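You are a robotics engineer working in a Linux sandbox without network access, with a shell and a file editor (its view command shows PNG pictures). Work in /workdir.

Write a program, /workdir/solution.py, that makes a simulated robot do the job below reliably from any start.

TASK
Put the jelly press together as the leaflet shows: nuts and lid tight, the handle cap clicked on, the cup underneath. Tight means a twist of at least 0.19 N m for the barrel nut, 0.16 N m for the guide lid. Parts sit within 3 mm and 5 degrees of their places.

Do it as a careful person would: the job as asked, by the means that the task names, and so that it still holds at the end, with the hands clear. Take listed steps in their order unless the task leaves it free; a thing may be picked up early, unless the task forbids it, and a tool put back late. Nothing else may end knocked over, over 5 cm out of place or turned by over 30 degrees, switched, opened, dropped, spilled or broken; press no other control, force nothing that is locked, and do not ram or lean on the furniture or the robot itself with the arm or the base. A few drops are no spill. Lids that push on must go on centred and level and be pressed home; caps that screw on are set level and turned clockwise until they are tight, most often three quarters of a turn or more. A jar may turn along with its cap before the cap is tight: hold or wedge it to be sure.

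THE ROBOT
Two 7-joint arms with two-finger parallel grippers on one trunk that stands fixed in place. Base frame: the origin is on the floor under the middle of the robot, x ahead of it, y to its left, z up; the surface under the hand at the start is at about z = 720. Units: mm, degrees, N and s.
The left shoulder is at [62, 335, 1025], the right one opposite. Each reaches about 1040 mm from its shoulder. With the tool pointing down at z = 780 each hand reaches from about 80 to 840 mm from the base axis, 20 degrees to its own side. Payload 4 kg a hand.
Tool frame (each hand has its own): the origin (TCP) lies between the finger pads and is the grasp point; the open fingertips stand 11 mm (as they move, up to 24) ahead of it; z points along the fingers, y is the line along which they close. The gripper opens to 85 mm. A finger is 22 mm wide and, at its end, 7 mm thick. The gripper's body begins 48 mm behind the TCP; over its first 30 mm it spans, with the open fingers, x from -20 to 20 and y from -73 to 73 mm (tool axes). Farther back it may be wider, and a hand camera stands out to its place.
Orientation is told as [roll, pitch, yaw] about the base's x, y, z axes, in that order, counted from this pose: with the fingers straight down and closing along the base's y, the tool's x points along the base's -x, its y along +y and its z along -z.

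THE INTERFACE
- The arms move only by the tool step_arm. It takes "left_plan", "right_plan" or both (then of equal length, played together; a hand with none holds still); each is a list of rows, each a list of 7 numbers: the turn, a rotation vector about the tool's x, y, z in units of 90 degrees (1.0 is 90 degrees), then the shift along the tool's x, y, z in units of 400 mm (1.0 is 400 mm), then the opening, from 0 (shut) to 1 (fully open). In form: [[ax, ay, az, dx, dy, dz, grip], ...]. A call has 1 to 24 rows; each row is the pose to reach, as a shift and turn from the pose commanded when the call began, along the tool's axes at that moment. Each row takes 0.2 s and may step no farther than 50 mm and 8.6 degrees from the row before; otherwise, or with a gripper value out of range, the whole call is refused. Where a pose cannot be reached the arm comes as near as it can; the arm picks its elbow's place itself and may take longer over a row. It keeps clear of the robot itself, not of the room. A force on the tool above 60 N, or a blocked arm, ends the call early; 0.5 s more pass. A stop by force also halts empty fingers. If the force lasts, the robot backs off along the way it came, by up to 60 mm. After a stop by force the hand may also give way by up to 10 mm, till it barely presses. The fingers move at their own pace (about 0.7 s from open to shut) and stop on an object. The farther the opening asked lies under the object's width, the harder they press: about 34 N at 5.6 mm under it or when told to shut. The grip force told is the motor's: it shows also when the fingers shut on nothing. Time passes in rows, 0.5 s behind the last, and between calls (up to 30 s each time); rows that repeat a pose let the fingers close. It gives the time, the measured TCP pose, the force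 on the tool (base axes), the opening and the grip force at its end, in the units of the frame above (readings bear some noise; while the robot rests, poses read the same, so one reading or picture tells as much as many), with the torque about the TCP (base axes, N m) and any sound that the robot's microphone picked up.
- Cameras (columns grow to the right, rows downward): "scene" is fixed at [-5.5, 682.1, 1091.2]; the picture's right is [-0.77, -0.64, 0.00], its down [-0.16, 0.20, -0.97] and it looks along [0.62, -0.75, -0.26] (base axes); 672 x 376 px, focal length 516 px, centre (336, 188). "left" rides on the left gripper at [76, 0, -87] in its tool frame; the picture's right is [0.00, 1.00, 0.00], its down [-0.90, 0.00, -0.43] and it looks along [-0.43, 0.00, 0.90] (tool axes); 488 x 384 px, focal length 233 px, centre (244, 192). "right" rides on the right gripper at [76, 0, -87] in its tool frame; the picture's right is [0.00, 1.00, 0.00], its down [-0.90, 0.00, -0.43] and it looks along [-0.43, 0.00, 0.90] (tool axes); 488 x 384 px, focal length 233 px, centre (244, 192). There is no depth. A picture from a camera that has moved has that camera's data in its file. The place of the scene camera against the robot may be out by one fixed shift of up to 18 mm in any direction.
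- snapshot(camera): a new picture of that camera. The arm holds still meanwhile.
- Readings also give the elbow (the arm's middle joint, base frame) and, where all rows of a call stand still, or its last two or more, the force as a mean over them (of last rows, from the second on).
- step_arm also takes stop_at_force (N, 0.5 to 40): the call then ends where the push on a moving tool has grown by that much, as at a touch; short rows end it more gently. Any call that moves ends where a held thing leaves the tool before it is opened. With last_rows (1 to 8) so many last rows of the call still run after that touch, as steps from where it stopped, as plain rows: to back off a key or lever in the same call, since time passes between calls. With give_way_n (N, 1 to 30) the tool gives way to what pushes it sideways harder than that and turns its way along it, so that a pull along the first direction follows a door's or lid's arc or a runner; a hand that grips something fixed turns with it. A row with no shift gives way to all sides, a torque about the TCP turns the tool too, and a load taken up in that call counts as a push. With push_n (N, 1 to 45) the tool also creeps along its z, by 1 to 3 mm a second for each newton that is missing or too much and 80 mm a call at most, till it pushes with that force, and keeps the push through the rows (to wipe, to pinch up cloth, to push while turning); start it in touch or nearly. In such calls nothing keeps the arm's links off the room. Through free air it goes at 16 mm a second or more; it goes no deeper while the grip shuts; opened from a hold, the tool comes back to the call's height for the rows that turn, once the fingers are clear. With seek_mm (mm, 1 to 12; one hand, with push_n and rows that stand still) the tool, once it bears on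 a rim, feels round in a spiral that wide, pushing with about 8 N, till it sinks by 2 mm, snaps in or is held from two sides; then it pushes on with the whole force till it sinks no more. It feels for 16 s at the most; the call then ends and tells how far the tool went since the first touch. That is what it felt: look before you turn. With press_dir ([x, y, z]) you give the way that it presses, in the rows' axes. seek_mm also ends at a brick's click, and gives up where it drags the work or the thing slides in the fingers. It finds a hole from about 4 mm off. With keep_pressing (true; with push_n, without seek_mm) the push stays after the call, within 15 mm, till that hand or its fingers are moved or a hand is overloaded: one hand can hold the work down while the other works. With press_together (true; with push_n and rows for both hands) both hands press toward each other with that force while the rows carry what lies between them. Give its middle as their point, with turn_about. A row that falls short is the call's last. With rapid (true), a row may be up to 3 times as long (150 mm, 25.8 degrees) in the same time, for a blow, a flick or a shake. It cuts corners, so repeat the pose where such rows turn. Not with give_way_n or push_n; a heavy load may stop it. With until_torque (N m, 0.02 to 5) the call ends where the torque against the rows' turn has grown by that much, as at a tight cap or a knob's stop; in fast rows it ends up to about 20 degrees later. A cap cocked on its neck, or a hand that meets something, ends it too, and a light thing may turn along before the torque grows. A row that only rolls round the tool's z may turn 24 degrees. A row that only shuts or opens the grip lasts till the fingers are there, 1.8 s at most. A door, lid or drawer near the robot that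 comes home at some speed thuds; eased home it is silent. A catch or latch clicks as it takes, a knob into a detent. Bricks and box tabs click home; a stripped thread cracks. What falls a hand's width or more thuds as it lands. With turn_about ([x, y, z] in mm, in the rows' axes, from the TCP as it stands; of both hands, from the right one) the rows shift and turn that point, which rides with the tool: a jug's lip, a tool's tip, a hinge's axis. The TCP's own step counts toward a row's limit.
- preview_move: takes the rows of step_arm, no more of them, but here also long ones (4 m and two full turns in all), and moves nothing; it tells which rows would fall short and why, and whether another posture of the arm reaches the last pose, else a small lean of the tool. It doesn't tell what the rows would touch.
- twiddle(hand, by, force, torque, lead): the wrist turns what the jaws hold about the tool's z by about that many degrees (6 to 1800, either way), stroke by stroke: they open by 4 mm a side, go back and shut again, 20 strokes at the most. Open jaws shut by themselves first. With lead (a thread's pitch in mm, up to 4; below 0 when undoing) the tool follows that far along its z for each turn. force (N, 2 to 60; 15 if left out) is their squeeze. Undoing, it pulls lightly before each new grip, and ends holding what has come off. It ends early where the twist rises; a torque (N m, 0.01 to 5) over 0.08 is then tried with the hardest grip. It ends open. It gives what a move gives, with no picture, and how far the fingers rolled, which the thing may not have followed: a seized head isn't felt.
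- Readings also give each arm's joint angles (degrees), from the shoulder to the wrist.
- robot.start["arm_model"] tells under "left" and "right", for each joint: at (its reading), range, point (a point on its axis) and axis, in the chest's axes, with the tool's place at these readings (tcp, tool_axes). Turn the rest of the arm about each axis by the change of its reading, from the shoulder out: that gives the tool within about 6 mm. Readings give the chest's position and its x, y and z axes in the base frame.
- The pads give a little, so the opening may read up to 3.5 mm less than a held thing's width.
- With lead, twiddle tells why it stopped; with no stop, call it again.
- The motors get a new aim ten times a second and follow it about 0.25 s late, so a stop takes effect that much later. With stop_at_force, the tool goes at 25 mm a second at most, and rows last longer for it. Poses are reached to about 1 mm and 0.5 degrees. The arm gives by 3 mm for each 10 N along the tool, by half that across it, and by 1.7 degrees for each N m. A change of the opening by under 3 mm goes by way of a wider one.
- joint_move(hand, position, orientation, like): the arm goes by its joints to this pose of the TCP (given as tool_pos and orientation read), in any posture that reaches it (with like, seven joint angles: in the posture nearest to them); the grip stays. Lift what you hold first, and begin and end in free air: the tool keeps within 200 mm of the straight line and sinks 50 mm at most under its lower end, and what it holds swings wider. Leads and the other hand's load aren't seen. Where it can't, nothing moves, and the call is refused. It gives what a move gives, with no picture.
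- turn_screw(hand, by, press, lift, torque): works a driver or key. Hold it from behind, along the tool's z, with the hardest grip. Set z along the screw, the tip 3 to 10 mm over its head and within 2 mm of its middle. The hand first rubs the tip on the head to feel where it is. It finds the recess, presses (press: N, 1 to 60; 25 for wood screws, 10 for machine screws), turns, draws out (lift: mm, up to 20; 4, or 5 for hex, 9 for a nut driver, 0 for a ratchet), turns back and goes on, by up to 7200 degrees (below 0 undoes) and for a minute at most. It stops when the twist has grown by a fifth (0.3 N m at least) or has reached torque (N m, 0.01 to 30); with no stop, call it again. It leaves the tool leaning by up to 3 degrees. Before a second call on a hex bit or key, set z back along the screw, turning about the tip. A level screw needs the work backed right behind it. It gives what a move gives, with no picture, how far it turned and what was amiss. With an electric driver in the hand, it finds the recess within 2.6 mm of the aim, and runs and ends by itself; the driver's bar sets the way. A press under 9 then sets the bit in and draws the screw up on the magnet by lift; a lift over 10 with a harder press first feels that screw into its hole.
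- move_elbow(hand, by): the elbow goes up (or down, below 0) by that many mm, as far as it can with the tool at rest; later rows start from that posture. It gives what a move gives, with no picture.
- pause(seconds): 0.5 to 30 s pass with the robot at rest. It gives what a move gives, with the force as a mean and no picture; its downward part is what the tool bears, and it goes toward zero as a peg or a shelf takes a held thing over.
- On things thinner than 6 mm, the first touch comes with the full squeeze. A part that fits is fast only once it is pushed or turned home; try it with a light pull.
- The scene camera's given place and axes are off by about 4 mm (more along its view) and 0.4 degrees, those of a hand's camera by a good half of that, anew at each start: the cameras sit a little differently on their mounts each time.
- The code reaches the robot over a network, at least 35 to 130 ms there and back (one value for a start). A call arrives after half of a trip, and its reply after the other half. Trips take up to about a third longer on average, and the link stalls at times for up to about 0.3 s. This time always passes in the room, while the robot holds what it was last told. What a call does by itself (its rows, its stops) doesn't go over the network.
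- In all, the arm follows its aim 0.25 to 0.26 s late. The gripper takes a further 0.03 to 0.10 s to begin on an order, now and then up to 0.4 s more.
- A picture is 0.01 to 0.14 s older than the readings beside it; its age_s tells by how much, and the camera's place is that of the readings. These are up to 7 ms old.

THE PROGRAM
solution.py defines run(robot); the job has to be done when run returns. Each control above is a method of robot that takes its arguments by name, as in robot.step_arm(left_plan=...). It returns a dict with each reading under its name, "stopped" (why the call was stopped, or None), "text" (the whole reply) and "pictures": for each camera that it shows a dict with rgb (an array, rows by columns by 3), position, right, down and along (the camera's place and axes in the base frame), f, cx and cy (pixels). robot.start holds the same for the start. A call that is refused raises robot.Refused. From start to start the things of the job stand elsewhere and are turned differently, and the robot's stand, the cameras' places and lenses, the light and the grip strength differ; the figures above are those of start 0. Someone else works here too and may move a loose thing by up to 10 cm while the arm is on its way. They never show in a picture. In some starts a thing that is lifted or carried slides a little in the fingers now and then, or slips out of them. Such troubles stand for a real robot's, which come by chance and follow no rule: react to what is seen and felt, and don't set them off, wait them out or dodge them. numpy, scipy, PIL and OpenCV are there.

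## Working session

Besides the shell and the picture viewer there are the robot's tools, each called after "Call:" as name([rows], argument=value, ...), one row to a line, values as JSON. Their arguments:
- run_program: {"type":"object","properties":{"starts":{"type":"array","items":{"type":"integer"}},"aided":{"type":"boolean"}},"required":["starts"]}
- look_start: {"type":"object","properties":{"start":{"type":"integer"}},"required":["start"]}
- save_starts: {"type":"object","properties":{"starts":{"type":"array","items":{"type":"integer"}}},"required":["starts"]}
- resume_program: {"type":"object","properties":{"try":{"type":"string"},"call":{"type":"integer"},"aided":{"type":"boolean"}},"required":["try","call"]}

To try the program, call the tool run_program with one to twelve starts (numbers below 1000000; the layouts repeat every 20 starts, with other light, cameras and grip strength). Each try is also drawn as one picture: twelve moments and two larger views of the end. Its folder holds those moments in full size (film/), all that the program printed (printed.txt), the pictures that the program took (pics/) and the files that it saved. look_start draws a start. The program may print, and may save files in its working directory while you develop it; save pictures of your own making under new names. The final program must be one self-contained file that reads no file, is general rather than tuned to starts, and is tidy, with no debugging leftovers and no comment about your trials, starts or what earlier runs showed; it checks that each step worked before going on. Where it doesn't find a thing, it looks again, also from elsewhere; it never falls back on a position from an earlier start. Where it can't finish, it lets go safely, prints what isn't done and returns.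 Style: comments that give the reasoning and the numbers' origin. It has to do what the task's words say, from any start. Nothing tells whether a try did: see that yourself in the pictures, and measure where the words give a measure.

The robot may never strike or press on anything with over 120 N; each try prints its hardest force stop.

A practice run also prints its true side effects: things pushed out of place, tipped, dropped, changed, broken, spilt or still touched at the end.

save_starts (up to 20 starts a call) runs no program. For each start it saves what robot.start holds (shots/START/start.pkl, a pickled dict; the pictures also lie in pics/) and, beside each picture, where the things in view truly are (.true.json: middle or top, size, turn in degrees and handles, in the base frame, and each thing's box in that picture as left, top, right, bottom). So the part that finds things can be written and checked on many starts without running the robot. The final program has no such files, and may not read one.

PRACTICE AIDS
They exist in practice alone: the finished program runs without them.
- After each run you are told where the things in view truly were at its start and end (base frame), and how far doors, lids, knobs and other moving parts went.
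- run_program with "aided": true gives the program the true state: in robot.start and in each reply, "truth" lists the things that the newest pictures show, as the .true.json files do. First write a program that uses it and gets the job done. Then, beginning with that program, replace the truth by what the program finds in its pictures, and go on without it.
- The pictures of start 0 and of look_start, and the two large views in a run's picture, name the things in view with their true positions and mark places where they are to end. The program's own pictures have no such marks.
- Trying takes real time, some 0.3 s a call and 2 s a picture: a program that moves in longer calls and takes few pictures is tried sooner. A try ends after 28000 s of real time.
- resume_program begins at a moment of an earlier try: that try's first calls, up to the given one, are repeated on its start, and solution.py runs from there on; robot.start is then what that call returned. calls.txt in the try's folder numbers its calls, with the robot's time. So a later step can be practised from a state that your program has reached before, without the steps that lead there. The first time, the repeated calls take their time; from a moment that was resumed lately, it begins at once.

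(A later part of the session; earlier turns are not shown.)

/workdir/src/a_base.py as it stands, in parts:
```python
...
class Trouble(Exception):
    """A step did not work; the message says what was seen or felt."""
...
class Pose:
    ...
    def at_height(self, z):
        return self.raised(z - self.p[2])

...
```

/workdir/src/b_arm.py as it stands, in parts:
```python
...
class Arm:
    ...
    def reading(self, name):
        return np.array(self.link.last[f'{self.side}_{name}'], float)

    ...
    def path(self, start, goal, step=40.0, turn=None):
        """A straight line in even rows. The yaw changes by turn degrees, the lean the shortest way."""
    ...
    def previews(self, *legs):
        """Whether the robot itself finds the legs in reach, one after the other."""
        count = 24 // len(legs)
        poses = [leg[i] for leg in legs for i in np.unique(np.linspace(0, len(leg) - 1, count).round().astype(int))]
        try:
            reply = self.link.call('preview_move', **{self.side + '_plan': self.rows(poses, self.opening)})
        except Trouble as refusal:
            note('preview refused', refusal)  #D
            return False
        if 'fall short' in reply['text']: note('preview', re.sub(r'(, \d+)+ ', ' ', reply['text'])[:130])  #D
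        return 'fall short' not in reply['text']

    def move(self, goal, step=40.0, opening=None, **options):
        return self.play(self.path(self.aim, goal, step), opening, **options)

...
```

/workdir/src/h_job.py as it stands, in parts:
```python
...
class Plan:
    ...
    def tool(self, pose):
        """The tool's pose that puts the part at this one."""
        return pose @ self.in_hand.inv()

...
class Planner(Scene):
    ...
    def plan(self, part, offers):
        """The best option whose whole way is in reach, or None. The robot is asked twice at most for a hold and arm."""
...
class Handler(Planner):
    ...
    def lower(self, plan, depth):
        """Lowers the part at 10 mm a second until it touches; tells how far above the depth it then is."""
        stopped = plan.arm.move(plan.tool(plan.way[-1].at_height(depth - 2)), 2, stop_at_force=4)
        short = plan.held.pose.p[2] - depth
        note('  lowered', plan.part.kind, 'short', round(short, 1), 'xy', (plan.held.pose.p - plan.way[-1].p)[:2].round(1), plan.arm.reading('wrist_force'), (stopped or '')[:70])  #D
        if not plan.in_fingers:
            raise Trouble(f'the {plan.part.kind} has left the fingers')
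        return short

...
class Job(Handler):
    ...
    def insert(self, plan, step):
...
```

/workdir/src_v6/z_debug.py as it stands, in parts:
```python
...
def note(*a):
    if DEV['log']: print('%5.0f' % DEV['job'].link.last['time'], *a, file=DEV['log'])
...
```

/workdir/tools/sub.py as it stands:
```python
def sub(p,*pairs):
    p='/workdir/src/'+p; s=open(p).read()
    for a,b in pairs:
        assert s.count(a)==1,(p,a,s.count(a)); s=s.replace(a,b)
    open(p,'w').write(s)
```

```bash
cd /workdir; export OMP_NUM_THREADS=1 OPENBLAS_NUM_THREADS=1; cat > tools/names.py <<'E'
import ast,builtins,symtable,re
src=open('/workdir/solution.py').read(); top=symtable.symtable(src,'s','exec')
defined={s.get_name() for s in top.get_symbols() if s.is_assigned() or s.is_imported() or s.is_namespace()}|set(dir(builtins))
def walk(t):
    for s in t.get_symbols():
        if s.is_global() and s.is_referenced() and s.get_name() not in defined: print('undefined',t.get_name(),s.get_name())
        if t.get_type()=='function' and s.is_local() and s.is_assigned() and not s.is_referenced() and s.get_name()!='_' and not any(s.get_name() in [x.get_name() for x in c.get_symbols()] for c in t.get_children()): print('unused local',t.get_name(),s.get_name())
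    for c in t.get_children(): walk(c)
walk(top)
for n in ast.walk(ast.parse(src)):
    names=[n.name] if isinstance(n,(ast.FunctionDef,ast.ClassDef)) else [t.id for a in n.targets for t in ast.walk(a) if isinstance(t,ast.Name) and t.id.isupper()] if isinstance(n,ast.Assign) else []
    for x in names:
        if len(re.findall(r'\b'+x+r'\b',src))<2 and not x.startswith('__'): print('unused',x)
E
python3 tools/names.py; timeout 500 python3 tools/plan_all.py 2>&1 | cut -c1-200; cat /tmp/lid.txt
```

```text
unused local previews count
unused local previews refusal
unused local finger_pieces depth
unused local finger_pieces side
unused local right_way_round knurl
unused local right_way_round collar
unused local upright_holds skew_cost
unused local find_first overhead
unused local spare_ways spot
unused local plan_room count
unused local lower stopped
unused local insert stood
unused local adjust grasps
unused local adjust held
unused run
0  barr:L+0 nut:L+10 nut:L+0 bask:L+0 plun:L+0 lid:L+0 bar:L+0 cap:L+20 cup:L-14 3s
1  barr:L-10 nut:L+0 nut:L+0 bask:L+0 plun:R+0 lid:R+0 bar:L+0 cap:L+0 [aside cup left [329.  31.] 120] cup:R-14 14s
2  barr:L+0 nut:L+0 nut:L-10 bask:L+0 plun:L+0 lid:L+0 bar:R+0 cap:L+10/c10 cup:R-14 4s
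3  barr:L+0 nut:L+0 nut:L+0 bask:L+0 plun:L+0 lid:R+0 bar:L+0 cap:L+0 cup:L-8/side 8s
4  barr:L+0/c12 nut:L+0/c12 nut:L+0 bask:R+0 plun:R+0 lid:R+0 bar:R+0 cap:R+0 cup:R-14 9s
5  barr:L+0 nut:L+0 nut:L+0 bask:L+0 plun:L+0 lid:L+0 bar:L+0 cap:R+0 cup:L-14 7s
6 (no leaflet) barr:L+0 nut:L+0 nut:L+0 bask:L+0 plun:L+0 lid:R-10 bar:R+0 cap:R+0 cup:L-14 7s
7  barr:L+0 nut:L+0 nut:L+0 bask:L+0 plun:L+0 lid:R+0 bar:L+0 cap:L+0 cup:R-8/c8 8s
8  barr:L+0 nut:R+0 nut:L+0 bask:L+0 plun:L+0 lid:L+0 bar:R-10 cap:R+0 cup:R-8 8s
9  barr:L+0 nut:L-10 nut:L+10/c12 bask:L+0 plun:L+0 lid:L+0 bar:L+0 cap:L+0 cup:R-14 7s
10 (no leaflet) barr:L+0 nut:R-10/c10 nut:R+0 bask:R+0 plun:R+0 lid:R+0 bar:R+0 cap:R+0 cup:R-14 7s
11  barr:R+20 nut:L+0 nut:L+0 bask:L+0 plun:L+20 lid:L+0 bar:L+0 cap:L+0 cup:R-14 4s
12  barr:L+0 nut:L+0/c12 nut:L+0 bask:L+0 plun:L+0 lid:L+0 bar:L+0 cap:L+0 cup:L-14 4s
13  barr:L+0 nut:L+0 nut:L+0 bask:L+0 plun:L+0 lid:R+20/c12 bar:L+0 cap:L+0 cup:L-14 4s
14  barr:L+0 nut:L+0 nut:R-10 bask:R+0 plun:R+0 lid:R+0 bar:R+0 cap:R+0 cup:L-14 8s
15  barr:L+0 nut:L+0 nut:L+10 bask:L+0 plun:L+0 lid:R+0 bar:R+0 cap:L-10 cup:L-14 7s
16  barr:L+0 nut:L+0 nut:L+0 bask:L+0 plun:L+0 lid:R+0 bar:R-30/c2 cap:L-10/c12 cup:L-14 8s
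17  barr:L+0 nut:L+0 nut:L+0 bask:L+0 plun:L+0 lid:R+0 bar:R+0 cap:R+0 cup:R-14 7s
18  barr:L+0 nut:L+0/c8 nut:L+10 bask:L+0 plun:L+0 lid:R+0 bar:R+0 cap:R+10 cup:L-14 5s
19  barr:L+0 nut:L+0 nut:L+0 bask:L+0 plun:L+20 lid:R+0 bar:R+10 cap:L+0 cup:R-14 4s
```

```bash
cd /workdir; cat > /tmp/e.py <<'E'
import sys; sys.path.insert(0,'tools')
from sub import sub
sub('b_arm.py',('''        except Trouble as refusal:
            note('preview refused', refusal)  #D''','''        except Trouble:
            note('preview refused')  #D'''))
sub('h_job.py',("        stopped = plan.arm.move(plan.tool(plan.way[-1].at_height(depth - 2))","        plan.arm.move(plan.tool(plan.way[-1].at_height(depth - 2))"),
("plan.arm.reading('wrist_force'), (stopped or '')[:70])  #D\n        if not plan.in_fingers:\n            raise Trouble(f'the {plan.part.kind} has left the fingers')\n        return short","plan.arm.reading('wrist_force'))  #D\n        if not plan.in_fingers:\n            raise Trouble(f'the {plan.part.kind} has left the fingers')\n        return short"))
E
python3 /tmp/e.py; python3 build.py; python3 tools/names.py | grep undefined; rm -rf src_v6; cp -r src src_v6; cat /tmp/lid.txt
```

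```text
1945 lines
13 ok 13 scores [0.6   0.672 0.71  0.782]
```

Call:
run_program(starts=[112,113,114,115,116,117,118,119,120,121,122,123])

```text
start 112: the program ran to its end; ended at 830 s after 484 calls; force stops 0; side effects: none; picture: runs/029_start112/film.png
truly, at the start (base frame, mm): press stand middle [638.0, 119.0, 779.0], turned -83.0 degrees; catch cup middle [479.0, -29.0, 741.0], turned -86.0 degrees; press barrel middle [645.0, 295.0, 750.0], turned -9.0 degrees; pierced basket middle [470.0, 170.0, 753.0], turned 145.0 degrees; plunger middle [392.0, 175.0, 784.0], turned -39.0 degrees; handle bar middle [404.0, 80.0, 727.0], turned 29.0 degrees; barrel nut middle [455.0, 295.0, 728.0], turned -136.0 degrees; barrel nut middle [480.0, 91.0, 728.0], turned 16.0 degrees; guide lid middle [635.0, -50.0, 736.0], turned -173.0 degrees; handle cap middle [435.0, 248.0, 728.0], turned 19.0 degrees; red tape gun middle [522.0, 423.0, 749.0], turned 2.0 degrees; address label middle [718.0, 426.0, 795.0], turned -90.0 degrees; label feeder middle [751.0, 426.0, 757.0], turned -90.0 degrees
truly, at the end (base frame, mm): press stand middle [638.0, 119.0, 779.0], turned -83.0 degrees; catch cup middle [602.0, 115.0, 755.0], turned -83.0 degrees; press barrel middle [629.0, 117.0, 822.0], turned -83.0 degrees; plunger middle [629.0, 117.0, 862.0], turned -43.0 degrees; handle bar middle [629.0, 118.0, 910.0], turned 97.0 degrees; barrel nut middle [636.0, 53.0, 830.0], turned 177.0 degrees; barrel nut middle [620.0, 182.0, 830.0], turned 6.0 degrees; guide lid middle [629.0, 117.0, 858.0], turned -158.0 degrees; handle cap middle [629.0, 117.0, 925.0], turned 15.0 degrees; red tape gun middle [522.0, 423.0, 749.0], turned 2.0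 degrees; brown carton back wall middle [547.0, 626.0, 731.0], turned to 178.0 degrees (shut 90.0, open 0.0); address label middle [718.0, 426.0, 795.0], turned -90.0 degrees; brown carton back top flap middle [672.0, 626.0, 731.0], turned to 0.0 degrees (shut 90.0, open 0.0)
truly, parts that move: brown carton right bottom flap turns from 90 (shut) to 0 (open) degrees: -0 at the start, -0 to -0 on the way, -0 at the end; brown carton right wall turns from 90 (shut) to 0 (open) degrees: 2 at the start, 2 to 2 on the way, 2 at the end; brown carton back bottom flap turns from 90 (shut) to 0 (open) degrees: 0 at the start, 0 to 0 on the way, 0 at the end; brown carton back wall turns from 90 (shut) to 0 (open) degrees: 178 at the start, 178 to 178 on the way, 178 at the end; brown carton right top flap turns from 90 (shut) to 0 (open) degrees: -0 at the start, -0 to -0 on the way, -0 at the end; brown carton back top flap turns from 90 (shut) to 0 (open) degrees: 0 at the start, 0 to 0 on the way, 0 at the end
The press is put together.

start 113: the program ran to its end; ended at 866 s after 493 calls; force stops 0; side effects: none; picture: runs/029_start113/film.png
truly, at the start (base frame, mm): press stand middle [628.0, 130.0, 779.0], turned -88.0 degrees; catch cup middle [469.0, -30.0, 741.0], turned -90.0 degrees; press barrel middle [641.0, 297.0, 750.0], turned 1.0 degrees; pierced basket middle [435.0, 310.0, 753.0], turned -167.0 degrees; plunger middle [503.0, 49.0, 784.0], turned -66.0 degrees; handle bar middle [416.0, 66.0, 727.0], turned 95.0 degrees; barrel nut middle [504.0, 305.0, 728.0], turned -34.0 degrees; barrel nut middle [616.0, -48.0, 728.0], turned 112.0 degrees; guide lid middle [700.0, -15.0, 736.0], turned -178.0 degrees; handle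 cap middle [505.0, 151.0, 728.0], turned -88.0 degrees; red tape gun middle [521.0, 423.0, 749.0], turned 2.0 degrees; address label middle [718.0, 426.0, 795.0], turned -90.0 degrees; brown carton right bottom flap middle [425.0, 596.0, 724.0], turned to -0.0 degrees (shut 90.0, open 0.0); brown carton right wall middle [547.0, 596.0, 724.0], turned to 2.0 degrees (shut 90.0, open 0.0); brown carton back bottom flap middle [421.0, 626.0, 731.0], turned to 0.0 degrees (shut 90.0, open 0.0); brown carton back wall middle [547.0, 626.0, 731.0], turned to 178.0 degrees (shut 90.0, open 0.0)
truly, at the end (base frame, mm): press stand middle [627.0, 129.0, 779.0], turned -88.0 degrees; catch cup middle [591.0, 129.0, 755.0], turned -88.0 degrees; press barrel middle [617.0, 130.0, 822.0], turned -88.0 degrees; plunger middle [617.0, 129.0, 862.0], turned -56.0 degrees; handle bar middle [617.0, 129.0, 910.0], turned 92.0 degrees; barrel nut middle [615.0, 194.0, 830.0], turned -70.0 degrees; barrel nut middle [620.0, 64.0, 830.0], turned 98.0 degrees; guide lid middle [617.0, 130.0, 858.0], turned -166.0 degrees; handle cap middle [617.0, 129.0, 925.0], turned -76.0 degrees; red tape gun middle [521.0, 423.0, 749.0], turned 2.0 degrees; brown carton back wall middle [547.0, 626.0, 731.0], turned to 178.0 degrees (shut 90.0, open 0.0); address label middle [718.0, 426.0, 795.0], turned -90.0 degrees; brown carton back top flap middle [672.0, 626.0, 731.0], turned to 0.0 degrees (shut 90.0, open 0.0)
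truly, parts that move: brown carton right bottom flap turns from 90 (shut) to 0 (open) degrees: -0 at the start, -0 to -0 on the way, -0 at the end; brown carton right wall turns from 90 (shut) to 0 (open) degrees: 2 at the start, 2 to 2 on the way, 2 at the end; brown carton back bottom flap turns from 90 (shut) to 0 (open) degrees: 0 at the start, 0 to 0 on the way, 0 at the end; brown carton back wall turns from 90 (shut) to 0 (open) degrees: 178 at the start, 178 to 178 on the way, 178 at the end; brown carton right top flap turns from 90 (shut) to 0 (open) degrees: -0 at the start, -0 to -0 on the way, -0 at the end; brown carton back top flap turns from 90 (shut) to 0 (open) degrees: 0 at the start, 0 to 0 on the way, 0 at the end
the cap is no longer where it was
The press is put together.

start 114: the program ran to its end; ended at 780 s after 473 calls; force stops 0; side effects: none; picture: runs/029_start114/film.png
truly, at the start (base frame, mm): press stand middle [468.0, -52.0, 779.0], turned -77.0 degrees; catch cup middle [395.0, -223.0, 741.0], turned -89.0 degrees; press barrel middle [564.0, 123.0, 750.0], turned 17.0 degrees; pierced basket middle [368.0, 107.0, 753.0], turned 41.0 degrees; plunger middle [622.0, -24.0, 784.0], turned -20.0 degrees; handle bar middle [297.0, -123.0, 727.0], turned 125.0 degrees; barrel nut middle [312.0, -21.0, 728.0], turned 136.0 degrees; barrel nut middle [604.0, -92.0, 728.0], turned -143.0 degrees; guide lid middle [580.0, -203.0, 736.0], turned -105.0 degrees; handle cap middle [290.0, 133.0, 728.0], turned 117.0 degrees; address label middle [618.0, 276.0, 795.0], turned -90.0 degrees; red tape gun middle [421.0, 273.0, 749.0], turned 2.0 degrees; label feeder middle [651.0, 276.0, 757.0], turned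 -90.0 degrees; leaflet middle [781.0, -16.0, 853.0], turned -91.0 degrees; brown carton right top flap middle [568.0, 446.0, 724.0], turned to -0.0 degrees (shut 90.0, open 0.0); brown carton right wall middle [447.0, 446.0, 724.0], turned to 2.0 degrees (shut 90.0, open 0.0)
truly, at the end (base frame, mm): press stand middle [468.0, -52.0, 779.0], turned -77.0 degrees; catch cup middle [433.0, -61.0, 755.0], turned -77.0 degrees; press barrel middle [457.0, -55.0, 822.0], turned -77.0 degrees; plunger middle [458.0, -55.0, 862.0], turned -15.0 degrees; handle bar middle [458.0, -54.0, 910.0], turned 103.0 degrees; barrel nut middle [444.0, 9.0, 830.0], turned 133.0 degrees; barrel nut middle [473.0, -117.0, 830.0], turned -166.0 degrees; guide lid middle [457.0, -55.0, 858.0], turned -80.0 degrees; handle cap middle [458.0, -55.0, 925.0], turned 81.0 degrees; red tape gun middle [421.0, 273.0, 749.0], turned 2.0 degrees; address label middle [618.0, 276.0, 795.0], turned -90.0 degrees; label feeder middle [651.0, 276.0, 757.0], turned -90.0 degrees
truly, parts that move: brown carton right top flap turns from 90 (shut) to 0 (open) degrees: -0 at the start, -0 to -0 on the way, -0 at the end; brown carton right wall turns from 90 (shut) to 0 (open) degrees: 2 at the start, 2 to 2 on the way, 2 at the end; brown carton right bottom flap turns from 90 (shut) to 0 (open) degrees: -0 at the start, -0 to -0 on the way, -0 at the end; brown carton back top flap turns from 90 (shut) to 0 (open) degrees: 0 at the start, 0 to 0 on the way, 0 at the end; brown carton back wall turns from 90 (shut) to 0 (open) degrees: 178 at the start, 178 to 178 on the way, 178 at the end; brown carton back bottom flap turns from 90 (shut) to 0 (open) degrees: 0 at the start, 0 to 0 on the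 way, 0 at the end; brown carton left wall turns from 90 (shut) to 0 (open) degrees: 2 at the start, 2 to 2 on the way, 2 at the end
The press is put together.

start 115: the program ran to its end; ended at 958 s after 574 calls; force stops 0; side effects: none; picture: runs/029_start115/film.png
truly, at the start (base frame, mm): press stand middle [454.0, 3.0, 779.0], turned -85.0 degrees; catch cup middle [257.0, -144.0, 741.0], turned 46.0 degrees; press barrel middle [519.0, 189.0, 750.0], turned 6.0 degrees; pierced basket middle [304.0, 177.0, 753.0], turned 150.0 degrees; plunger middle [378.0, -140.0, 784.0], turned 68.0 degrees; handle bar middle [276.0, -22.0, 727.0], turned 0.0 degrees; barrel nut middle [369.0, 139.0, 728.0], turned 72.0 degrees; barrel nut middle [588.0, -50.0, 728.0], turned 127.0 degrees; guide lid middle [523.0, -141.0, 736.0], turned 12.0 degrees; handle cap middle [571.0, 81.0, 728.0], turned -20.0 degrees; address label middle [568.0, 326.0, 795.0], turned -90.0 degrees; red tape gun middle [371.0, 323.0, 749.0], turned 2.0 degrees; label feeder middle [601.0, 326.0, 757.0], turned -90.0 degrees; brown carton right top flap middle [518.0, 496.0, 724.0], turned to -0.0 degrees (shut 90.0, open 0.0); brown carton right wall middle [397.0, 496.0, 724.0], turned to 2.0 degrees (shut 90.0, open 0.0); brown carton back top flap middle [522.0, 526.0, 731.0], turned to 0.0 degrees (shut 90.0, open 0.0)
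truly, at the end (base frame, mm): press stand middle [454.0, 3.0, 779.0], turned -86.0 degrees; catch cup middle [418.0, -1.0, 755.0], turned -85.0 degrees; press barrel middle [444.0, 3.0, 822.0], turned -86.0 degrees; plunger middle [444.0, 3.0, 862.0], turned 81.0 degrees; handle bar middle [445.0, 2.0, 910.0], turned -85.0 degrees; barrel nut middle [439.0, 67.0, 830.0], turned 42.0 degrees; barrel nut middle [449.0, -62.0, 830.0], turned 90.0 degrees; guide lid middle [444.0, 3.0, 858.0], turned 30.0 degrees; handle cap middle [444.0, 3.0, 925.0], turned -26.0 degrees; address label middle [568.0, 326.0, 795.0], turned -90.0 degrees; red tape gun middle [371.0, 323.0, 749.0], turned 2.0 degrees; label feeder middle [601.0, 326.0, 757.0], turned -90.0 degrees
truly, parts that move: brown carton right top flap turns from 90 (shut) to 0 (open) degrees: -0 at the start, -0 to -0 on the way, -0 at the end; brown carton right wall turns from 90 (shut) to 0 (open) degrees: 2 at the start, 2 to 2 on the way, 2 at the end; brown carton back top flap turns from 90 (shut) to 0 (open) degrees: 0 at the start, 0 to 0 on the way, 0 at the end; brown carton back wall turns from 90 (shut) to 0 (open) degrees: 178 at the start, 178 to 178 on the way, 178 at the end; brown carton right bottom flap turns from 90 (shut) to 0 (open) degrees: -0 at the start, -0 to -0 on the way, -0 at the end; brown carton back bottom flap turns from 90 (shut) to 0 (open) degrees: 0 at the start, 0 to 0 on the way, 0 at the end
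carrying the bar: stopped in row 8 (left hand): the held thing left the tool; the commanded pose is now the measured one
The press is put together.

start 116: the program ran to its end; ended at 813 s after 481 calls; force stops 0; side effects: none; picture: runs/029_start116/film.png
truly, at the start (base frame, mm): press stand middle [518.0, 22.0, 779.0], turned -173.0 degrees; catch cup middle [358.0, -136.0, 741.0], turned -92.0 degrees; press barrel middle [428.0, 182.0, 750.0], turned -159.0 degrees; pierced basket middle [363.0, 30.0, 753.0], turned 135.0 degrees; plunger middle [491.0, -122.0, 784.0], turned 96.0 degrees; handle bar middle [441.0, -138.0, 727.0], turned 89.0 degrees; barrel nut middle [293.0, 50.0, 728.0], turned -156.0 degrees; barrel nut middle [315.0, 105.0, 728.0], turned -23.0 degrees; guide lid middle [585.0, -154.0, 736.0], turned 26.0 degrees; handle cap middle [396.0, -67.0, 728.0], turned 156.0 degrees; red tape gun middle [422.0, 323.0, 749.0], turned 2.0 degrees; leaflet middle [748.0, 37.0, 853.0], turned -90.0 degrees; address label middle [618.0, 326.0, 795.0], turned -90.0 degrees; label feeder middle [651.0, 326.0, 757.0], turned -90.0 degrees
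truly, at the end (base frame, mm): press stand middle [518.0, 22.0, 779.0], turned -173.0 degrees; catch cup middle [514.0, 57.0, 755.0], turned -173.0 degrees; press barrel middle [517.0, 32.0, 822.0], turned -174.0 degrees; plunger middle [516.0, 32.0, 862.0], turned 105.0 degrees; handle bar middle [517.0, 32.0, 910.0], turned 7.0 degrees; barrel nut middle [452.0, 24.0, 830.0], turned -173.0 degrees; barrel nut middle [581.0, 39.0, 830.0], turned -38.0 degrees; guide lid middle [517.0, 32.0, 858.0], turned 55.0 degrees; handle cap middle [516.0, 32.0, 925.0], turned 163.0 degrees; brown carton back wall middle [447.0, 526.0, 731.0], turned to 178.0 degrees (shut 90.0, open 0.0); red tape gun middle [422.0, 323.0, 749.0], turned 2.0 degrees; address label middle [618.0, 326.0, 795.0], turned -90.0 degrees; brown carton back bottom flap middle [322.0, 526.0, 731.0], turned to 0.0 degrees (shut 90.0, open 0.0); brown carton back top flap middle [572.0, 526.0, 731.0], turned to 0.0 degrees (shut 90.0, open 0.0); brown carton left wall middle [447.0, 696.0, 728.0], turned to 2.0 degrees (shut 90.0, open 0.0); label feeder middle [651.0, 326.0, 757.0], turned -90.0 degrees
truly, parts that move: brown carton right top flap turns from 90 (shut) to 0 (open) degrees: -0 at the start, -0 to -0 on the way, -0 at the end; brown carton right wall turns from 90 (shut) to 0 (open) degrees: 2 at the start, 2 to 2 on the way, 2 at the end; brown carton back wall turns from 90 (shut) to 0 (open) degrees: 178 at the start, 178 to 178 on the way, 178 at the end; brown carton back bottom flap turns from 90 (shut) to 0 (open) degrees: 0 at the start, 0 to 0 on the way, 0 at the end; brown carton right bottom flap turns from 90 (shut) to 0 (open) degrees: -0 at the start, -0 to -0 on the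 way, -0 at the end; brown carton back top flap turns from 90 (shut) to 0 (open) degrees: 0 at the start, 0 to 0 on the way, 0 at the end; brown carton left wall turns from 90 (shut) to 0 (open) degrees: 2 at the start, 2 to 2 on the way, 2 at the end
The press is put together.

start 117: the program ran to its end; ended at 928 s after 529 calls; force stops 0; side effects: none; picture: runs/029_start117/film.png
truly, at the start (base frame, mm): press stand middle [500.0, 68.0, 779.0], turned -90.0 degrees; catch cup middle [338.0, -47.0, 741.0], turned 52.0 degrees; press barrel middle [522.0, 245.0, 750.0], turned 1.0 degrees; pierced basket middle [387.0, 216.0, 753.0], turned -136.0 degrees; plunger middle [507.0, -115.0, 784.0], turned -98.0 degrees; handle bar middle [308.0, 240.0, 727.0], turned 90.0 degrees; barrel nut middle [636.0, 137.0, 728.0], turned -113.0 degrees; barrel nut middle [441.0, -112.0, 728.0], turned -79.0 degrees; guide lid middle [602.0, -90.0, 736.0], turned -8.0 degrees; handle cap middle [319.0, 132.0, 728.0], turned 166.0 degrees; address label middle [618.0, 376.0, 795.0], turned -90.0 degrees; red tape gun middle [422.0, 373.0, 749.0], turned 2.0 degrees; label feeder middle [651.0, 376.0, 757.0], turned -90.0 degrees; leaflet middle [783.0, 82.0, 853.0], turned -93.0 degrees; brown carton right wall middle [447.0, 546.0, 724.0], turned to 2.0 degrees (shut 90.0, open 0.0); brown carton back wall middle [447.0, 576.0, 731.0], turned to 178.0 degrees (shut 90.0, open 0.0)
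truly, at the end (base frame, mm): press stand middle [500.0, 68.0, 779.0], turned -90.0 degrees; catch cup middle [464.0, 69.0, 755.0], turned -90.0 degrees; press barrel middle [489.0, 67.0, 822.0], turned -90.0 degrees; pierced basket middle [490.0, 67.0, 828.0], turned -149.0 degrees; plunger middle [490.0, 67.0, 862.0], turned -75.0 degrees; handle bar middle [490.0, 67.0, 910.0], turned 90.0 degrees; barrel nut middle [490.0, 133.0, 830.0], turned -150.0 degrees; barrel nut middle [490.0, 3.0, 830.0], turned -99.0 degrees; guide lid middle [489.0, 67.0, 858.0], turned 2.0 degrees; handle cap middle [490.0, 67.0, 925.0], turned 154.0 degrees; red tape gun middle [422.0, 373.0, 749.0], turned 2.0 degrees; address label middle [618.0, 376.0, 795.0], turned -90.0 degrees; brown carton right wall middle [447.0, 546.0, 724.0], turned to 2.0 degrees (shut 90.0, open 0.0); brown carton back wall middle [447.0, 576.0, 731.0], turned to 178.0 degrees (shut 90.0, open 0.0); brown carton right bottom flap middle [326.0, 546.0, 724.0], turned to -0.0 degrees (shut 90.0, open 0.0); brown carton back bottom flap middle [322.0, 576.0, 731.0], turned to 0.0 degrees (shut 90.0, open 0.0)
truly, parts that move: brown carton right wall turns from 90 (shut) to 0 (open) degrees: 2 at the start, 2 to 2 on the way, 2 at the end; brown carton back wall turns from 90 (shut) to 0 (open) degrees: 178 at the start, 178 to 178 on the way, 178 at the end; brown carton right bottom flap turns from 90 (shut) to 0 (open) degrees: -0 at the start, -0 to -0 on the way, -0 at the end; brown carton back bottom flap turns from 90 (shut) to 0 (open) degrees: 0 at the start, 0 to 0 on the way, 0 at the end; brown carton right top flap turns from 90 (shut) to 0 (open) degrees: -0 at the start, -0 to -0 on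 the way, -0 at the end; brown carton back top flap turns from 90 (shut) to 0 (open) degrees: 0 at the start, 0 to 0 on the way, 0 at the end
the barrel is no longer where it was
The press is put together.

start 118: the program ran to its end; ended at 782 s after 489 calls; force stops 0; side effects: none; picture: runs/029_start118/film.png
truly, at the start (base frame, mm): press stand middle [450.0, -32.0, 779.0], turned -90.0 degrees; catch cup middle [296.0, -143.0, 741.0], turned -95.0 degrees; press barrel middle [477.0, 135.0, 750.0], turned 18.0 degrees; pierced basket middle [263.0, 153.0, 753.0], turned -24.0 degrees; plunger middle [425.0, -184.0, 784.0], turned 31.0 degrees; handle bar middle [265.0, -22.0, 727.0], turned -84.0 degrees; barrel nut middle [572.0, -56.0, 728.0], turned 155.0 degrees; barrel nut middle [336.0, -74.0, 728.0], turned 131.0 degrees; guide lid middle [554.0, -174.0, 736.0], turned 49.0 degrees; handle cap middle [576.0, 14.0, 728.0], turned 178.0 degrees; address label middle [568.0, 276.0, 795.0], turned -90.0 degrees; label feeder middle [601.0, 276.0, 757.0], turned -90.0 degrees; red tape gun middle [371.0, 273.0, 749.0], turned 2.0 degrees; leaflet middle [719.0, -28.0, 853.0], turned -90.0 degrees; brown carton right top flap middle [518.0, 446.0, 724.0], turned to -0.0 degrees (shut 90.0, open 0.0); brown carton back top flap middle [522.0, 476.0, 731.0], turned to 0.0 degrees (shut 90.0, open 0.0)
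truly, at the end (base frame, mm): press stand middle [449.0, -32.0, 779.0], turned -90.0 degrees; catch cup middle [414.0, -32.0, 755.0], turned -90.0 degrees; press barrel middle [439.0, -33.0, 822.0], turned -90.0 degrees; plunger middle [439.0, -33.0, 862.0], turned 66.0 degrees; handle bar middle [440.0, -33.0, 910.0], turned -90.0 degrees; barrel nut middle [439.0, -97.0, 830.0], turned 137.0 degrees; barrel nut middle [440.0, 33.0, 830.0], turned 112.0 degrees; guide lid middle [439.0, -33.0, 858.0], turned 81.0 degrees; handle cap middle [439.0, -33.0, 925.0], turned 169.0 degrees; brown carton back wall middle [397.0, 476.0, 731.0], turned to 178.0 degrees (shut 90.0, open 0.0); brown carton back top flap middle [522.0, 476.0, 731.0], turned to 0.0 degrees (shut 90.0, open 0.0); brown carton right wall middle [397.0, 446.0, 724.0], turned to 2.0 degrees (shut 90.0, open 0.0); address label middle [568.0, 276.0, 795.0], turned -90.0 degrees; brown carton back bottom flap middle [271.0, 476.0, 731.0], turned to 0.0 degrees (shut 90.0, open 0.0); brown carton left wall middle [397.0, 646.0, 728.0], turned to 2.0 degrees (shut 90.0, open 0.0); red tape gun middle [371.0, 273.0, 749.0], turned 2.0 degrees
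truly, parts that move: brown carton right top flap turns from 90 (shut) to 0 (open) degrees: -0 at the start, -0 to -0 on the way, -0 at the end; brown carton back top flap turns from 90 (shut) to 0 (open) degrees: 0 at the start, 0 to 0 on the way, 0 at the end; brown carton right wall turns from 90 (shut) to 0 (open) degrees: 2 at the start, 2 to 2 on the way, 2 at the end; brown carton back wall turns from 90 (shut) to 0 (open) degrees: 178 at the start, 178 to 178 on the way, 178 at the end; brown carton back bottom flap turns from 90 (shut) to 0 (open) degrees: 0 at the start, 0 to 0 on the way, 0 at the end; brown carton right bottom flap turns from 90 (shut) to 0 (open) degrees: -0 at the start, -0 to -0 on the way, -0 at the end; brown carton left wall turns from 90 (shut) to 0 (open) degrees: 2 at the start, 2 to 2 on the way, 2 at the end
The press is put together.

start 119: the program ran to its end; ended at 1443 s after 733 calls; force stops 0; side effects: none; picture: runs/029_start119/film.png
truly, at the start (base frame, mm): press stand middle [576.0, 17.0, 779.0], turned -138.0 degrees; catch cup middle [375.0, 35.0, 741.0], turned 118.0 degrees; press barrel middle [699.0, 138.0, 750.0], turned -56.0 degrees; pierced basket middle [601.0, 252.0, 753.0], turned 54.0 degrees; plunger middle [736.0, -28.0, 784.0], turned 73.0 degrees; handle bar middle [444.0, 115.0, 727.0], turned 149.0 degrees; barrel nut middle [422.0, -38.0, 728.0], turned 40.0 degrees; barrel nut middle [507.0, 190.0, 728.0], turned -27.0 degrees; guide lid middle [570.0, -196.0, 736.0], turned 46.0 degrees; handle cap middle [477.0, 155.0, 728.0], turned 19.0 degrees; leaflet middle [796.0, -184.0, 853.0], turned -136.0 degrees
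truly, at the end (base frame, mm): press stand middle [576.0, 17.0, 779.0], turned -138.0 degrees; catch cup middle [551.0, 43.0, 755.0], turned -138.0 degrees; press barrel middle [569.0, 24.0, 822.0], turned -138.0 degrees; plunger middle [569.0, 25.0, 862.0], turned 75.0 degrees; handle bar middle [570.0, 25.0, 910.0], turned -138.0 degrees; barrel nut middle [521.0, -19.0, 830.0], turned 18.0 degrees; barrel nut middle [618.0, 68.0, 830.0], turned -53.0 degrees; guide lid middle [569.0, 24.0, 858.0], turned 68.0 degrees; handle cap middle [569.0, 25.0, 925.0], turned 21.0 degrees
truly, parts that move: brown carton right wall turns from 90 (shut) to 0 (open) degrees: 2 at the start, 2 to 2 on the way, 2 at the end; brown carton back wall turns from 90 (shut) to 0 (open) degrees: 178 at the start, 178 to 178 on the way, 178 at the end; brown carton right top flap turns from 90 (shut) to 0 (open) degrees: -0 at the start, -0 to -0 on the way, -0 at the end; brown carton back top flap turns from 90 (shut) to 0 (open) degrees: 0 at the start, 0 to 0 on the way, 0 at the end; brown carton right bottom flap turns from 90 (shut) to 0 (open) degrees: -0 at the start, -0 to -0 on the way, -0 at the end; brown carton back bottom flap turns from 90 (shut) to 0 (open) degrees: 0 at the start, 0 to 0 on the way, 0 at the end
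carrying the barrel: stopped in row 2 (left hand): the held thing left the tool; the commanded pose is now the measured one
carrying the barrel: stopped in row 7 (left hand): the held thing left the tool; the commanded pose is now the measured one
The press is put together.

start 120: the program ran to its end; ended at 782 s after 455 calls; force stops 0; side effects: none; picture: runs/029_start120/film.png
truly, at the start (base frame, mm): press stand middle [500.0, 68.0, 779.0], turned -90.0 degrees; catch cup middle [318.0, -54.0, 741.0], turned -17.0 degrees; press barrel middle [525.0, 244.0, 750.0], turned -3.0 degrees; pierced basket middle [354.0, 228.0, 753.0], turned -80.0 degrees; plunger middle [614.0, 166.0, 784.0], turned 71.0 degrees; handle bar middle [345.0, 103.0, 727.0], turned -81.0 degrees; barrel nut middle [634.0, 40.0, 728.0], turned -12.0 degrees; barrel nut middle [287.0, 45.0, 728.0], turned -151.0 degrees; guide lid middle [565.0, -86.0, 736.0], turned 63.0 degrees; handle cap middle [605.0, 113.0, 728.0], turned 19.0 degrees; red tape gun middle [422.0, 373.0, 749.0], turned 2.0 degrees; address label middle [618.0, 376.0, 795.0], turned -90.0 degrees; label feeder middle [651.0, 376.0, 757.0], turned -90.0 degrees; brown carton right wall middle [447.0, 546.0, 724.0], turned to 2.0 degrees (shut 90.0, open 0.0); brown carton right top flap middle [568.0, 546.0, 724.0], turned to -0.0 degrees (shut 90.0, open 0.0); brown carton back wall middle [447.0, 576.0, 731.0], turned to 178.0 degrees (shut 90.0, open 0.0)
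truly, at the end (base frame, mm): press stand middle [500.0, 68.0, 779.0], turned -90.0 degrees; catch cup middle [464.0, 68.0, 755.0], turned -90.0 degrees; press barrel middle [489.0, 68.0, 822.0], turned -90.0 degrees; plunger middle [489.0, 68.0, 862.0], turned 67.0 degrees; handle bar middle [489.0, 67.0, 910.0], turned -91.0 degrees; barrel nut middle [490.0, 133.0, 830.0], turned -27.0 degrees; barrel nut middle [490.0, 3.0, 830.0], turned -172.0 degrees; guide lid middle [489.0, 68.0, 858.0], turned 73.0 degrees; handle cap middle [489.0, 68.0, 925.0], turned 9.0 degrees; red tape gun middle [422.0, 373.0, 749.0], turned 2.0 degrees; address label middle [618.0, 376.0, 795.0], turned -90.0 degrees; brown carton back wall middle [447.0, 576.0, 731.0], turned to 178.0 degrees (shut 90.0, open 0.0); brown carton back bottom flap middle [322.0, 576.0, 731.0], turned to 0.0 degrees (shut 90.0, open 0.0); brown carton back top flap middle [572.0, 576.0, 731.0], turned to 0.0 degrees (shut 90.0, open 0.0); label feeder middle [651.0, 376.0, 757.0], turned -90.0 degrees; brown carton left wall middle [447.0, 746.0, 728.0], turned to 2.0 degrees (shut 90.0, open 0.0)
truly, parts that move: brown carton right wall turns from 90 (shut) to 0 (open) degrees: 2 at the start, 2 to 2 on the way, 2 at the end; brown carton right top flap turns from 90 (shut) to 0 (open) degrees: -0 at the start, -0 to -0 on the way, -0 at the end; brown carton back wall turns from 90 (shut) to 0 (open) degrees: 178 at the start, 178 to 178 on the way, 178 at the end; brown carton right bottom flap turns from 90 (shut) to 0 (open) degrees: -0 at the start, -0 to -0 on the way, -0 at the end; brown carton back bottom flap turns from 90 (shut) to 0 (open) degrees: 0 at the start, 0 to 0 on the way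, 0 at the end; brown carton back top flap turns from 90 (shut) to 0 (open) degrees: 0 at the start, 0 to 0 on the way, 0 at the end; brown carton left wall turns from 90 (shut) to 0 (open) degrees: 2 at the start, 2 to 2 on the way, 2 at the end
The press is put together.

start 121: the program ran to its end; ended at 846 s after 488 calls; force stops 0; side effects: none; picture: runs/029_start121/film.png
truly, at the start (base frame, mm): press stand middle [578.0, 13.0, 779.0], turned -135.0 degrees; catch cup middle [419.0, -51.0, 741.0], turned 130.0 degrees; press barrel middle [728.0, 92.0, 750.0], turned -57.0 degrees; pierced basket middle [543.0, 153.0, 753.0], turned -101.0 degrees; plunger middle [594.0, -163.0, 784.0], turned 75.0 degrees; handle bar middle [488.0, 215.0, 727.0], turned -145.0 degrees; barrel nut middle [602.0, 234.0, 728.0], turned -164.0 degrees; barrel nut middle [402.0, 87.0, 728.0], turned -84.0 degrees; guide lid middle [508.0, -150.0, 736.0], turned 42.0 degrees; handle cap middle [351.0, 44.0, 728.0], turned 104.0 degrees; red tape gun middle [739.0, 284.0, 749.0], turned -43.0 degrees; leaflet middle [775.0, -170.0, 853.0], turned -135.0 degrees
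truly, at the end (base frame, mm): press stand middle [578.0, 13.0, 779.0], turned -135.0 degrees; catch cup middle [553.0, 38.0, 755.0], turned -134.0 degrees; press barrel middle [571.0, 20.0, 822.0], turned -135.0 degrees; plunger middle [571.0, 20.0, 862.0], turned 101.0 degrees; handle bar middle [572.0, 20.0, 910.0], turned -135.0 degrees; barrel nut middle [617.0, 66.0, 830.0], turned 153.0 degrees; barrel nut middle [525.0, -26.0, 830.0], turned -104.0 degrees; guide lid middle [571.0, 20.0, 858.0], turned 33.0 degrees; handle cap middle [571.0, 20.0, 925.0], turned 109.0 degrees
truly, parts that move: brown carton back top flap turns from 90 (shut) to 0 (open) degrees: 0 at the start, 0 to 0 on the way, 0 at the end; brown carton back wall turns from 90 (shut) to 0 (open) degrees: 178 at the start, 178 to 178 on the way, 178 at the end; brown carton right bottom flap turns from 90 (shut) to 0 (open) degrees: -0 at the start, -0 to -0 on the way, -0 at the end; brown carton back bottom flap turns from 90 (shut) to 0 (open) degrees: 0 at the start, 0 to 0 on the way, 0 at the end; brown carton right wall turns from 90 (shut) to 0 (open) degrees: 2 at the start, 2 to 2 on the way, 2 at the end
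The press is put together.

start 122: the program ran to its end; ended at 821 s after 488 calls; force stops 0; side effects: none; picture: runs/029_start122/film.png
truly, at the start (base frame, mm): press stand middle [498.0, 74.0, 779.0], turned -89.0 degrees; catch cup middle [339.0, -88.0, 741.0], turned 26.0 degrees; press barrel middle [541.0, 232.0, 750.0], turned -21.0 degrees; pierced basket middle [318.0, 258.0, 753.0], turned 74.0 degrees; plunger middle [453.0, -137.0, 784.0], turned 152.0 degrees; handle bar middle [302.0, 128.0, 727.0], turned -11.0 degrees; barrel nut middle [477.0, -62.0, 728.0], turned 126.0 degrees; barrel nut middle [328.0, 59.0, 728.0], turned -113.0 degrees; guide lid middle [576.0, -77.0, 736.0], turned -104.0 degrees; handle cap middle [607.0, 114.0, 728.0], turned 149.0 degrees; address label middle [618.0, 376.0, 795.0], turned -90.0 degrees; label feeder middle [651.0, 376.0, 757.0], turned -90.0 degrees; red tape gun middle [421.0, 373.0, 749.0], turned 2.0 degrees; brown carton right top flap middle [568.0, 546.0, 724.0], turned to -0.0 degrees (shut 90.0, open 0.0); leaflet middle [747.0, 74.0, 853.0], turned -91.0 degrees; brown carton right wall middle [447.0, 546.0, 724.0], turned to 2.0 degrees (shut 90.0, open 0.0)
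truly, at the end (base frame, mm): press stand middle [498.0, 74.0, 779.0], turned -90.0 degrees; catch cup middle [461.0, 74.0, 755.0], turned -90.0 degrees; press barrel middle [488.0, 74.0, 822.0], turned -90.0 degrees; plunger middle [488.0, 74.0, 862.0], turned 178.0 degrees; handle bar middle [488.0, 73.0, 910.0], turned -89.0 degrees; barrel nut middle [488.0, 9.0, 830.0], turned 115.0 degrees; barrel nut middle [487.0, 139.0, 830.0], turned -112.0 degrees; guide lid middle [488.0, 74.0, 858.0], turned -91.0 degrees; handle cap middle [488.0, 74.0, 925.0], turned 141.0 degrees; red tape gun middle [421.0, 373.0, 749.0], turned 2.0 degrees; address label middle [618.0, 376.0, 795.0], turned -90.0 degrees; brown carton right wall middle [447.0, 546.0, 724.0], turned to 2.0 degrees (shut 90.0, open 0.0); brown carton back wall middle [447.0, 576.0, 731.0], turned to 178.0 degrees (shut 90.0, open 0.0); brown carton right top flap middle [568.0, 546.0, 724.0], turned to -0.0 degrees (shut 90.0, open 0.0); brown carton back top flap middle [572.0, 576.0, 731.0], turned to 0.0 degrees (shut 90.0, open 0.0); label feeder middle [651.0, 376.0, 757.0], turned -90.0 degrees
truly, parts that move: brown carton right top flap turns from 90 (shut) to 0 (open) degrees: -0 at the start, -0 to -0 on the way, -0 at the end; brown carton right wall turns from 90 (shut) to 0 (open) degrees: 2 at the start, 2 to 2 on the way, 2 at the end; brown carton back wall turns from 90 (shut) to 0 (open) degrees: 178 at the start, 178 to 178 on the way, 178 at the end; brown carton right bottom flap turns from 90 (shut) to 0 (open) degrees: -0 at the start, -0 to -0 on the way, -0 at the end; brown carton back bottom flap turns from 90 (shut) to 0 (open) degrees: 0 at the start, 0 to 0 on the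 way, 0 at the end; brown carton back top flap turns from 90 (shut) to 0 (open) degrees: 0 at the start, 0 to 0 on the way, 0 at the end
The press is put together.

start 123: the program ran to its end; ended at 1312 s after 709 calls; force stops 0; side effects: none; picture: runs/029_start123/film.png
truly, at the start (base frame, mm): press stand middle [568.0, 15.0, 779.0], turned 94.0 degrees; catch cup middle [411.0, -147.0, 741.0], turned 78.0 degrees; press barrel middle [547.0, 200.0, 750.0], turned -5.0 degrees; pierced basket middle [366.0, 208.0, 753.0], turned -120.0 degrees; plunger middle [531.0, -146.0, 784.0], turned -110.0 degrees; handle bar middle [372.0, 44.0, 727.0], turned -88.0 degrees; barrel nut middle [420.0, -13.0, 728.0], turned -126.0 degrees; barrel nut middle [445.0, 119.0, 728.0], turned -100.0 degrees; guide lid middle [698.0, -171.0, 736.0], turned -80.0 degrees; handle cap middle [362.0, -54.0, 728.0], turned -137.0 degrees; red tape gun middle [471.0, 323.0, 749.0], turned 2.0 degrees; address label middle [668.0, 326.0, 795.0], turned -90.0 degrees; label feeder middle [701.0, 326.0, 757.0], turned -90.0 degrees; brown carton right wall middle [497.0, 496.0, 724.0], turned to 2.0 degrees (shut 90.0, open 0.0); leaflet middle [856.0, 36.0, 853.0], turned -91.0 degrees; brown carton right top flap middle [618.0, 496.0, 724.0], turned to -0.0 degrees (shut 90.0, open 0.0)
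truly, at the end (base frame, mm): press stand middle [568.0, 16.0, 779.0], turned 95.0 degrees; catch cup middle [603.0, 19.0, 755.0], turned 95.0 degrees; press barrel middle [577.0, 16.0, 822.0], turned -86.0 degrees; plunger middle [578.0, 16.0, 862.0], turned -96.0 degrees; handle bar middle [577.0, 17.0, 910.0], turned -85.0 degrees; barrel nut middle [583.0, -48.0, 830.0], turned -135.0 degrees; barrel nut middle [572.0, 81.0, 830.0], turned -134.0 degrees; guide lid middle [577.0, 16.0, 858.0], turned -44.0 degrees; handle cap middle [578.0, 16.0, 925.0], turned -54.0 degrees; brown carton back wall middle [497.0, 526.0, 731.0], turned to 178.0 degrees (shut 90.0, open 0.0); brown carton back bottom flap middle [371.0, 526.0, 731.0], turned to 0.0 degrees (shut 90.0, open 0.0); brown carton right wall middle [497.0, 496.0, 724.0], turned to 2.0 degrees (shut 90.0, open 0.0); brown carton right bottom flap middle [375.0, 496.0, 724.0], turned to -0.0 degrees (shut 90.0, open 0.0); red tape gun middle [471.0, 323.0, 749.0], turned 2.0 degrees; address label middle [668.0, 326.0, 795.0], turned -90.0 degrees; brown carton back top flap middle [622.0, 526.0, 731.0], turned to 0.0 degrees (shut 90.0, open 0.0)
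truly, parts that move: brown carton right wall turns from 90 (shut) to 0 (open) degrees: 2 at the start, 2 to 2 on the way, 2 at the end; brown carton right top flap turns from 90 (shut) to 0 (open) degrees: -0 at the start, -0 to -0 on the way, -0 at the end; brown carton back wall turns from 90 (shut) to 0 (open) degrees: 178 at the start, 178 to 178 on the way, 178 at the end; brown carton right bottom flap turns from 90 (shut) to 0 (open) degrees: -0 at the start, -0 to -0 on the way, -0 at the end; brown carton back bottom flap turns from 90 (shut) to 0 (open) degrees: 0 at the start, 0 to 0 on the way, 0 at the end; brown carton back top flap turns from 90 (shut) to 0 (open) degrees: 0 at the start, 0 to 0 on the way, 0 at the end
the nut is no longer where it was
carrying the basket: stopped in row 9 (left hand): the held thing left the tool; the commanded pose is now the measured one
the cap does not show in its place
bringing the cap to its place: stopped in row 3 (right hand): the held thing left the tool; the commanded pose is now the measured one
carrying the cup: stopped in row 4 (left hand): the held thing left the tool; the commanded pose is now the measured one
The press is put together.
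```

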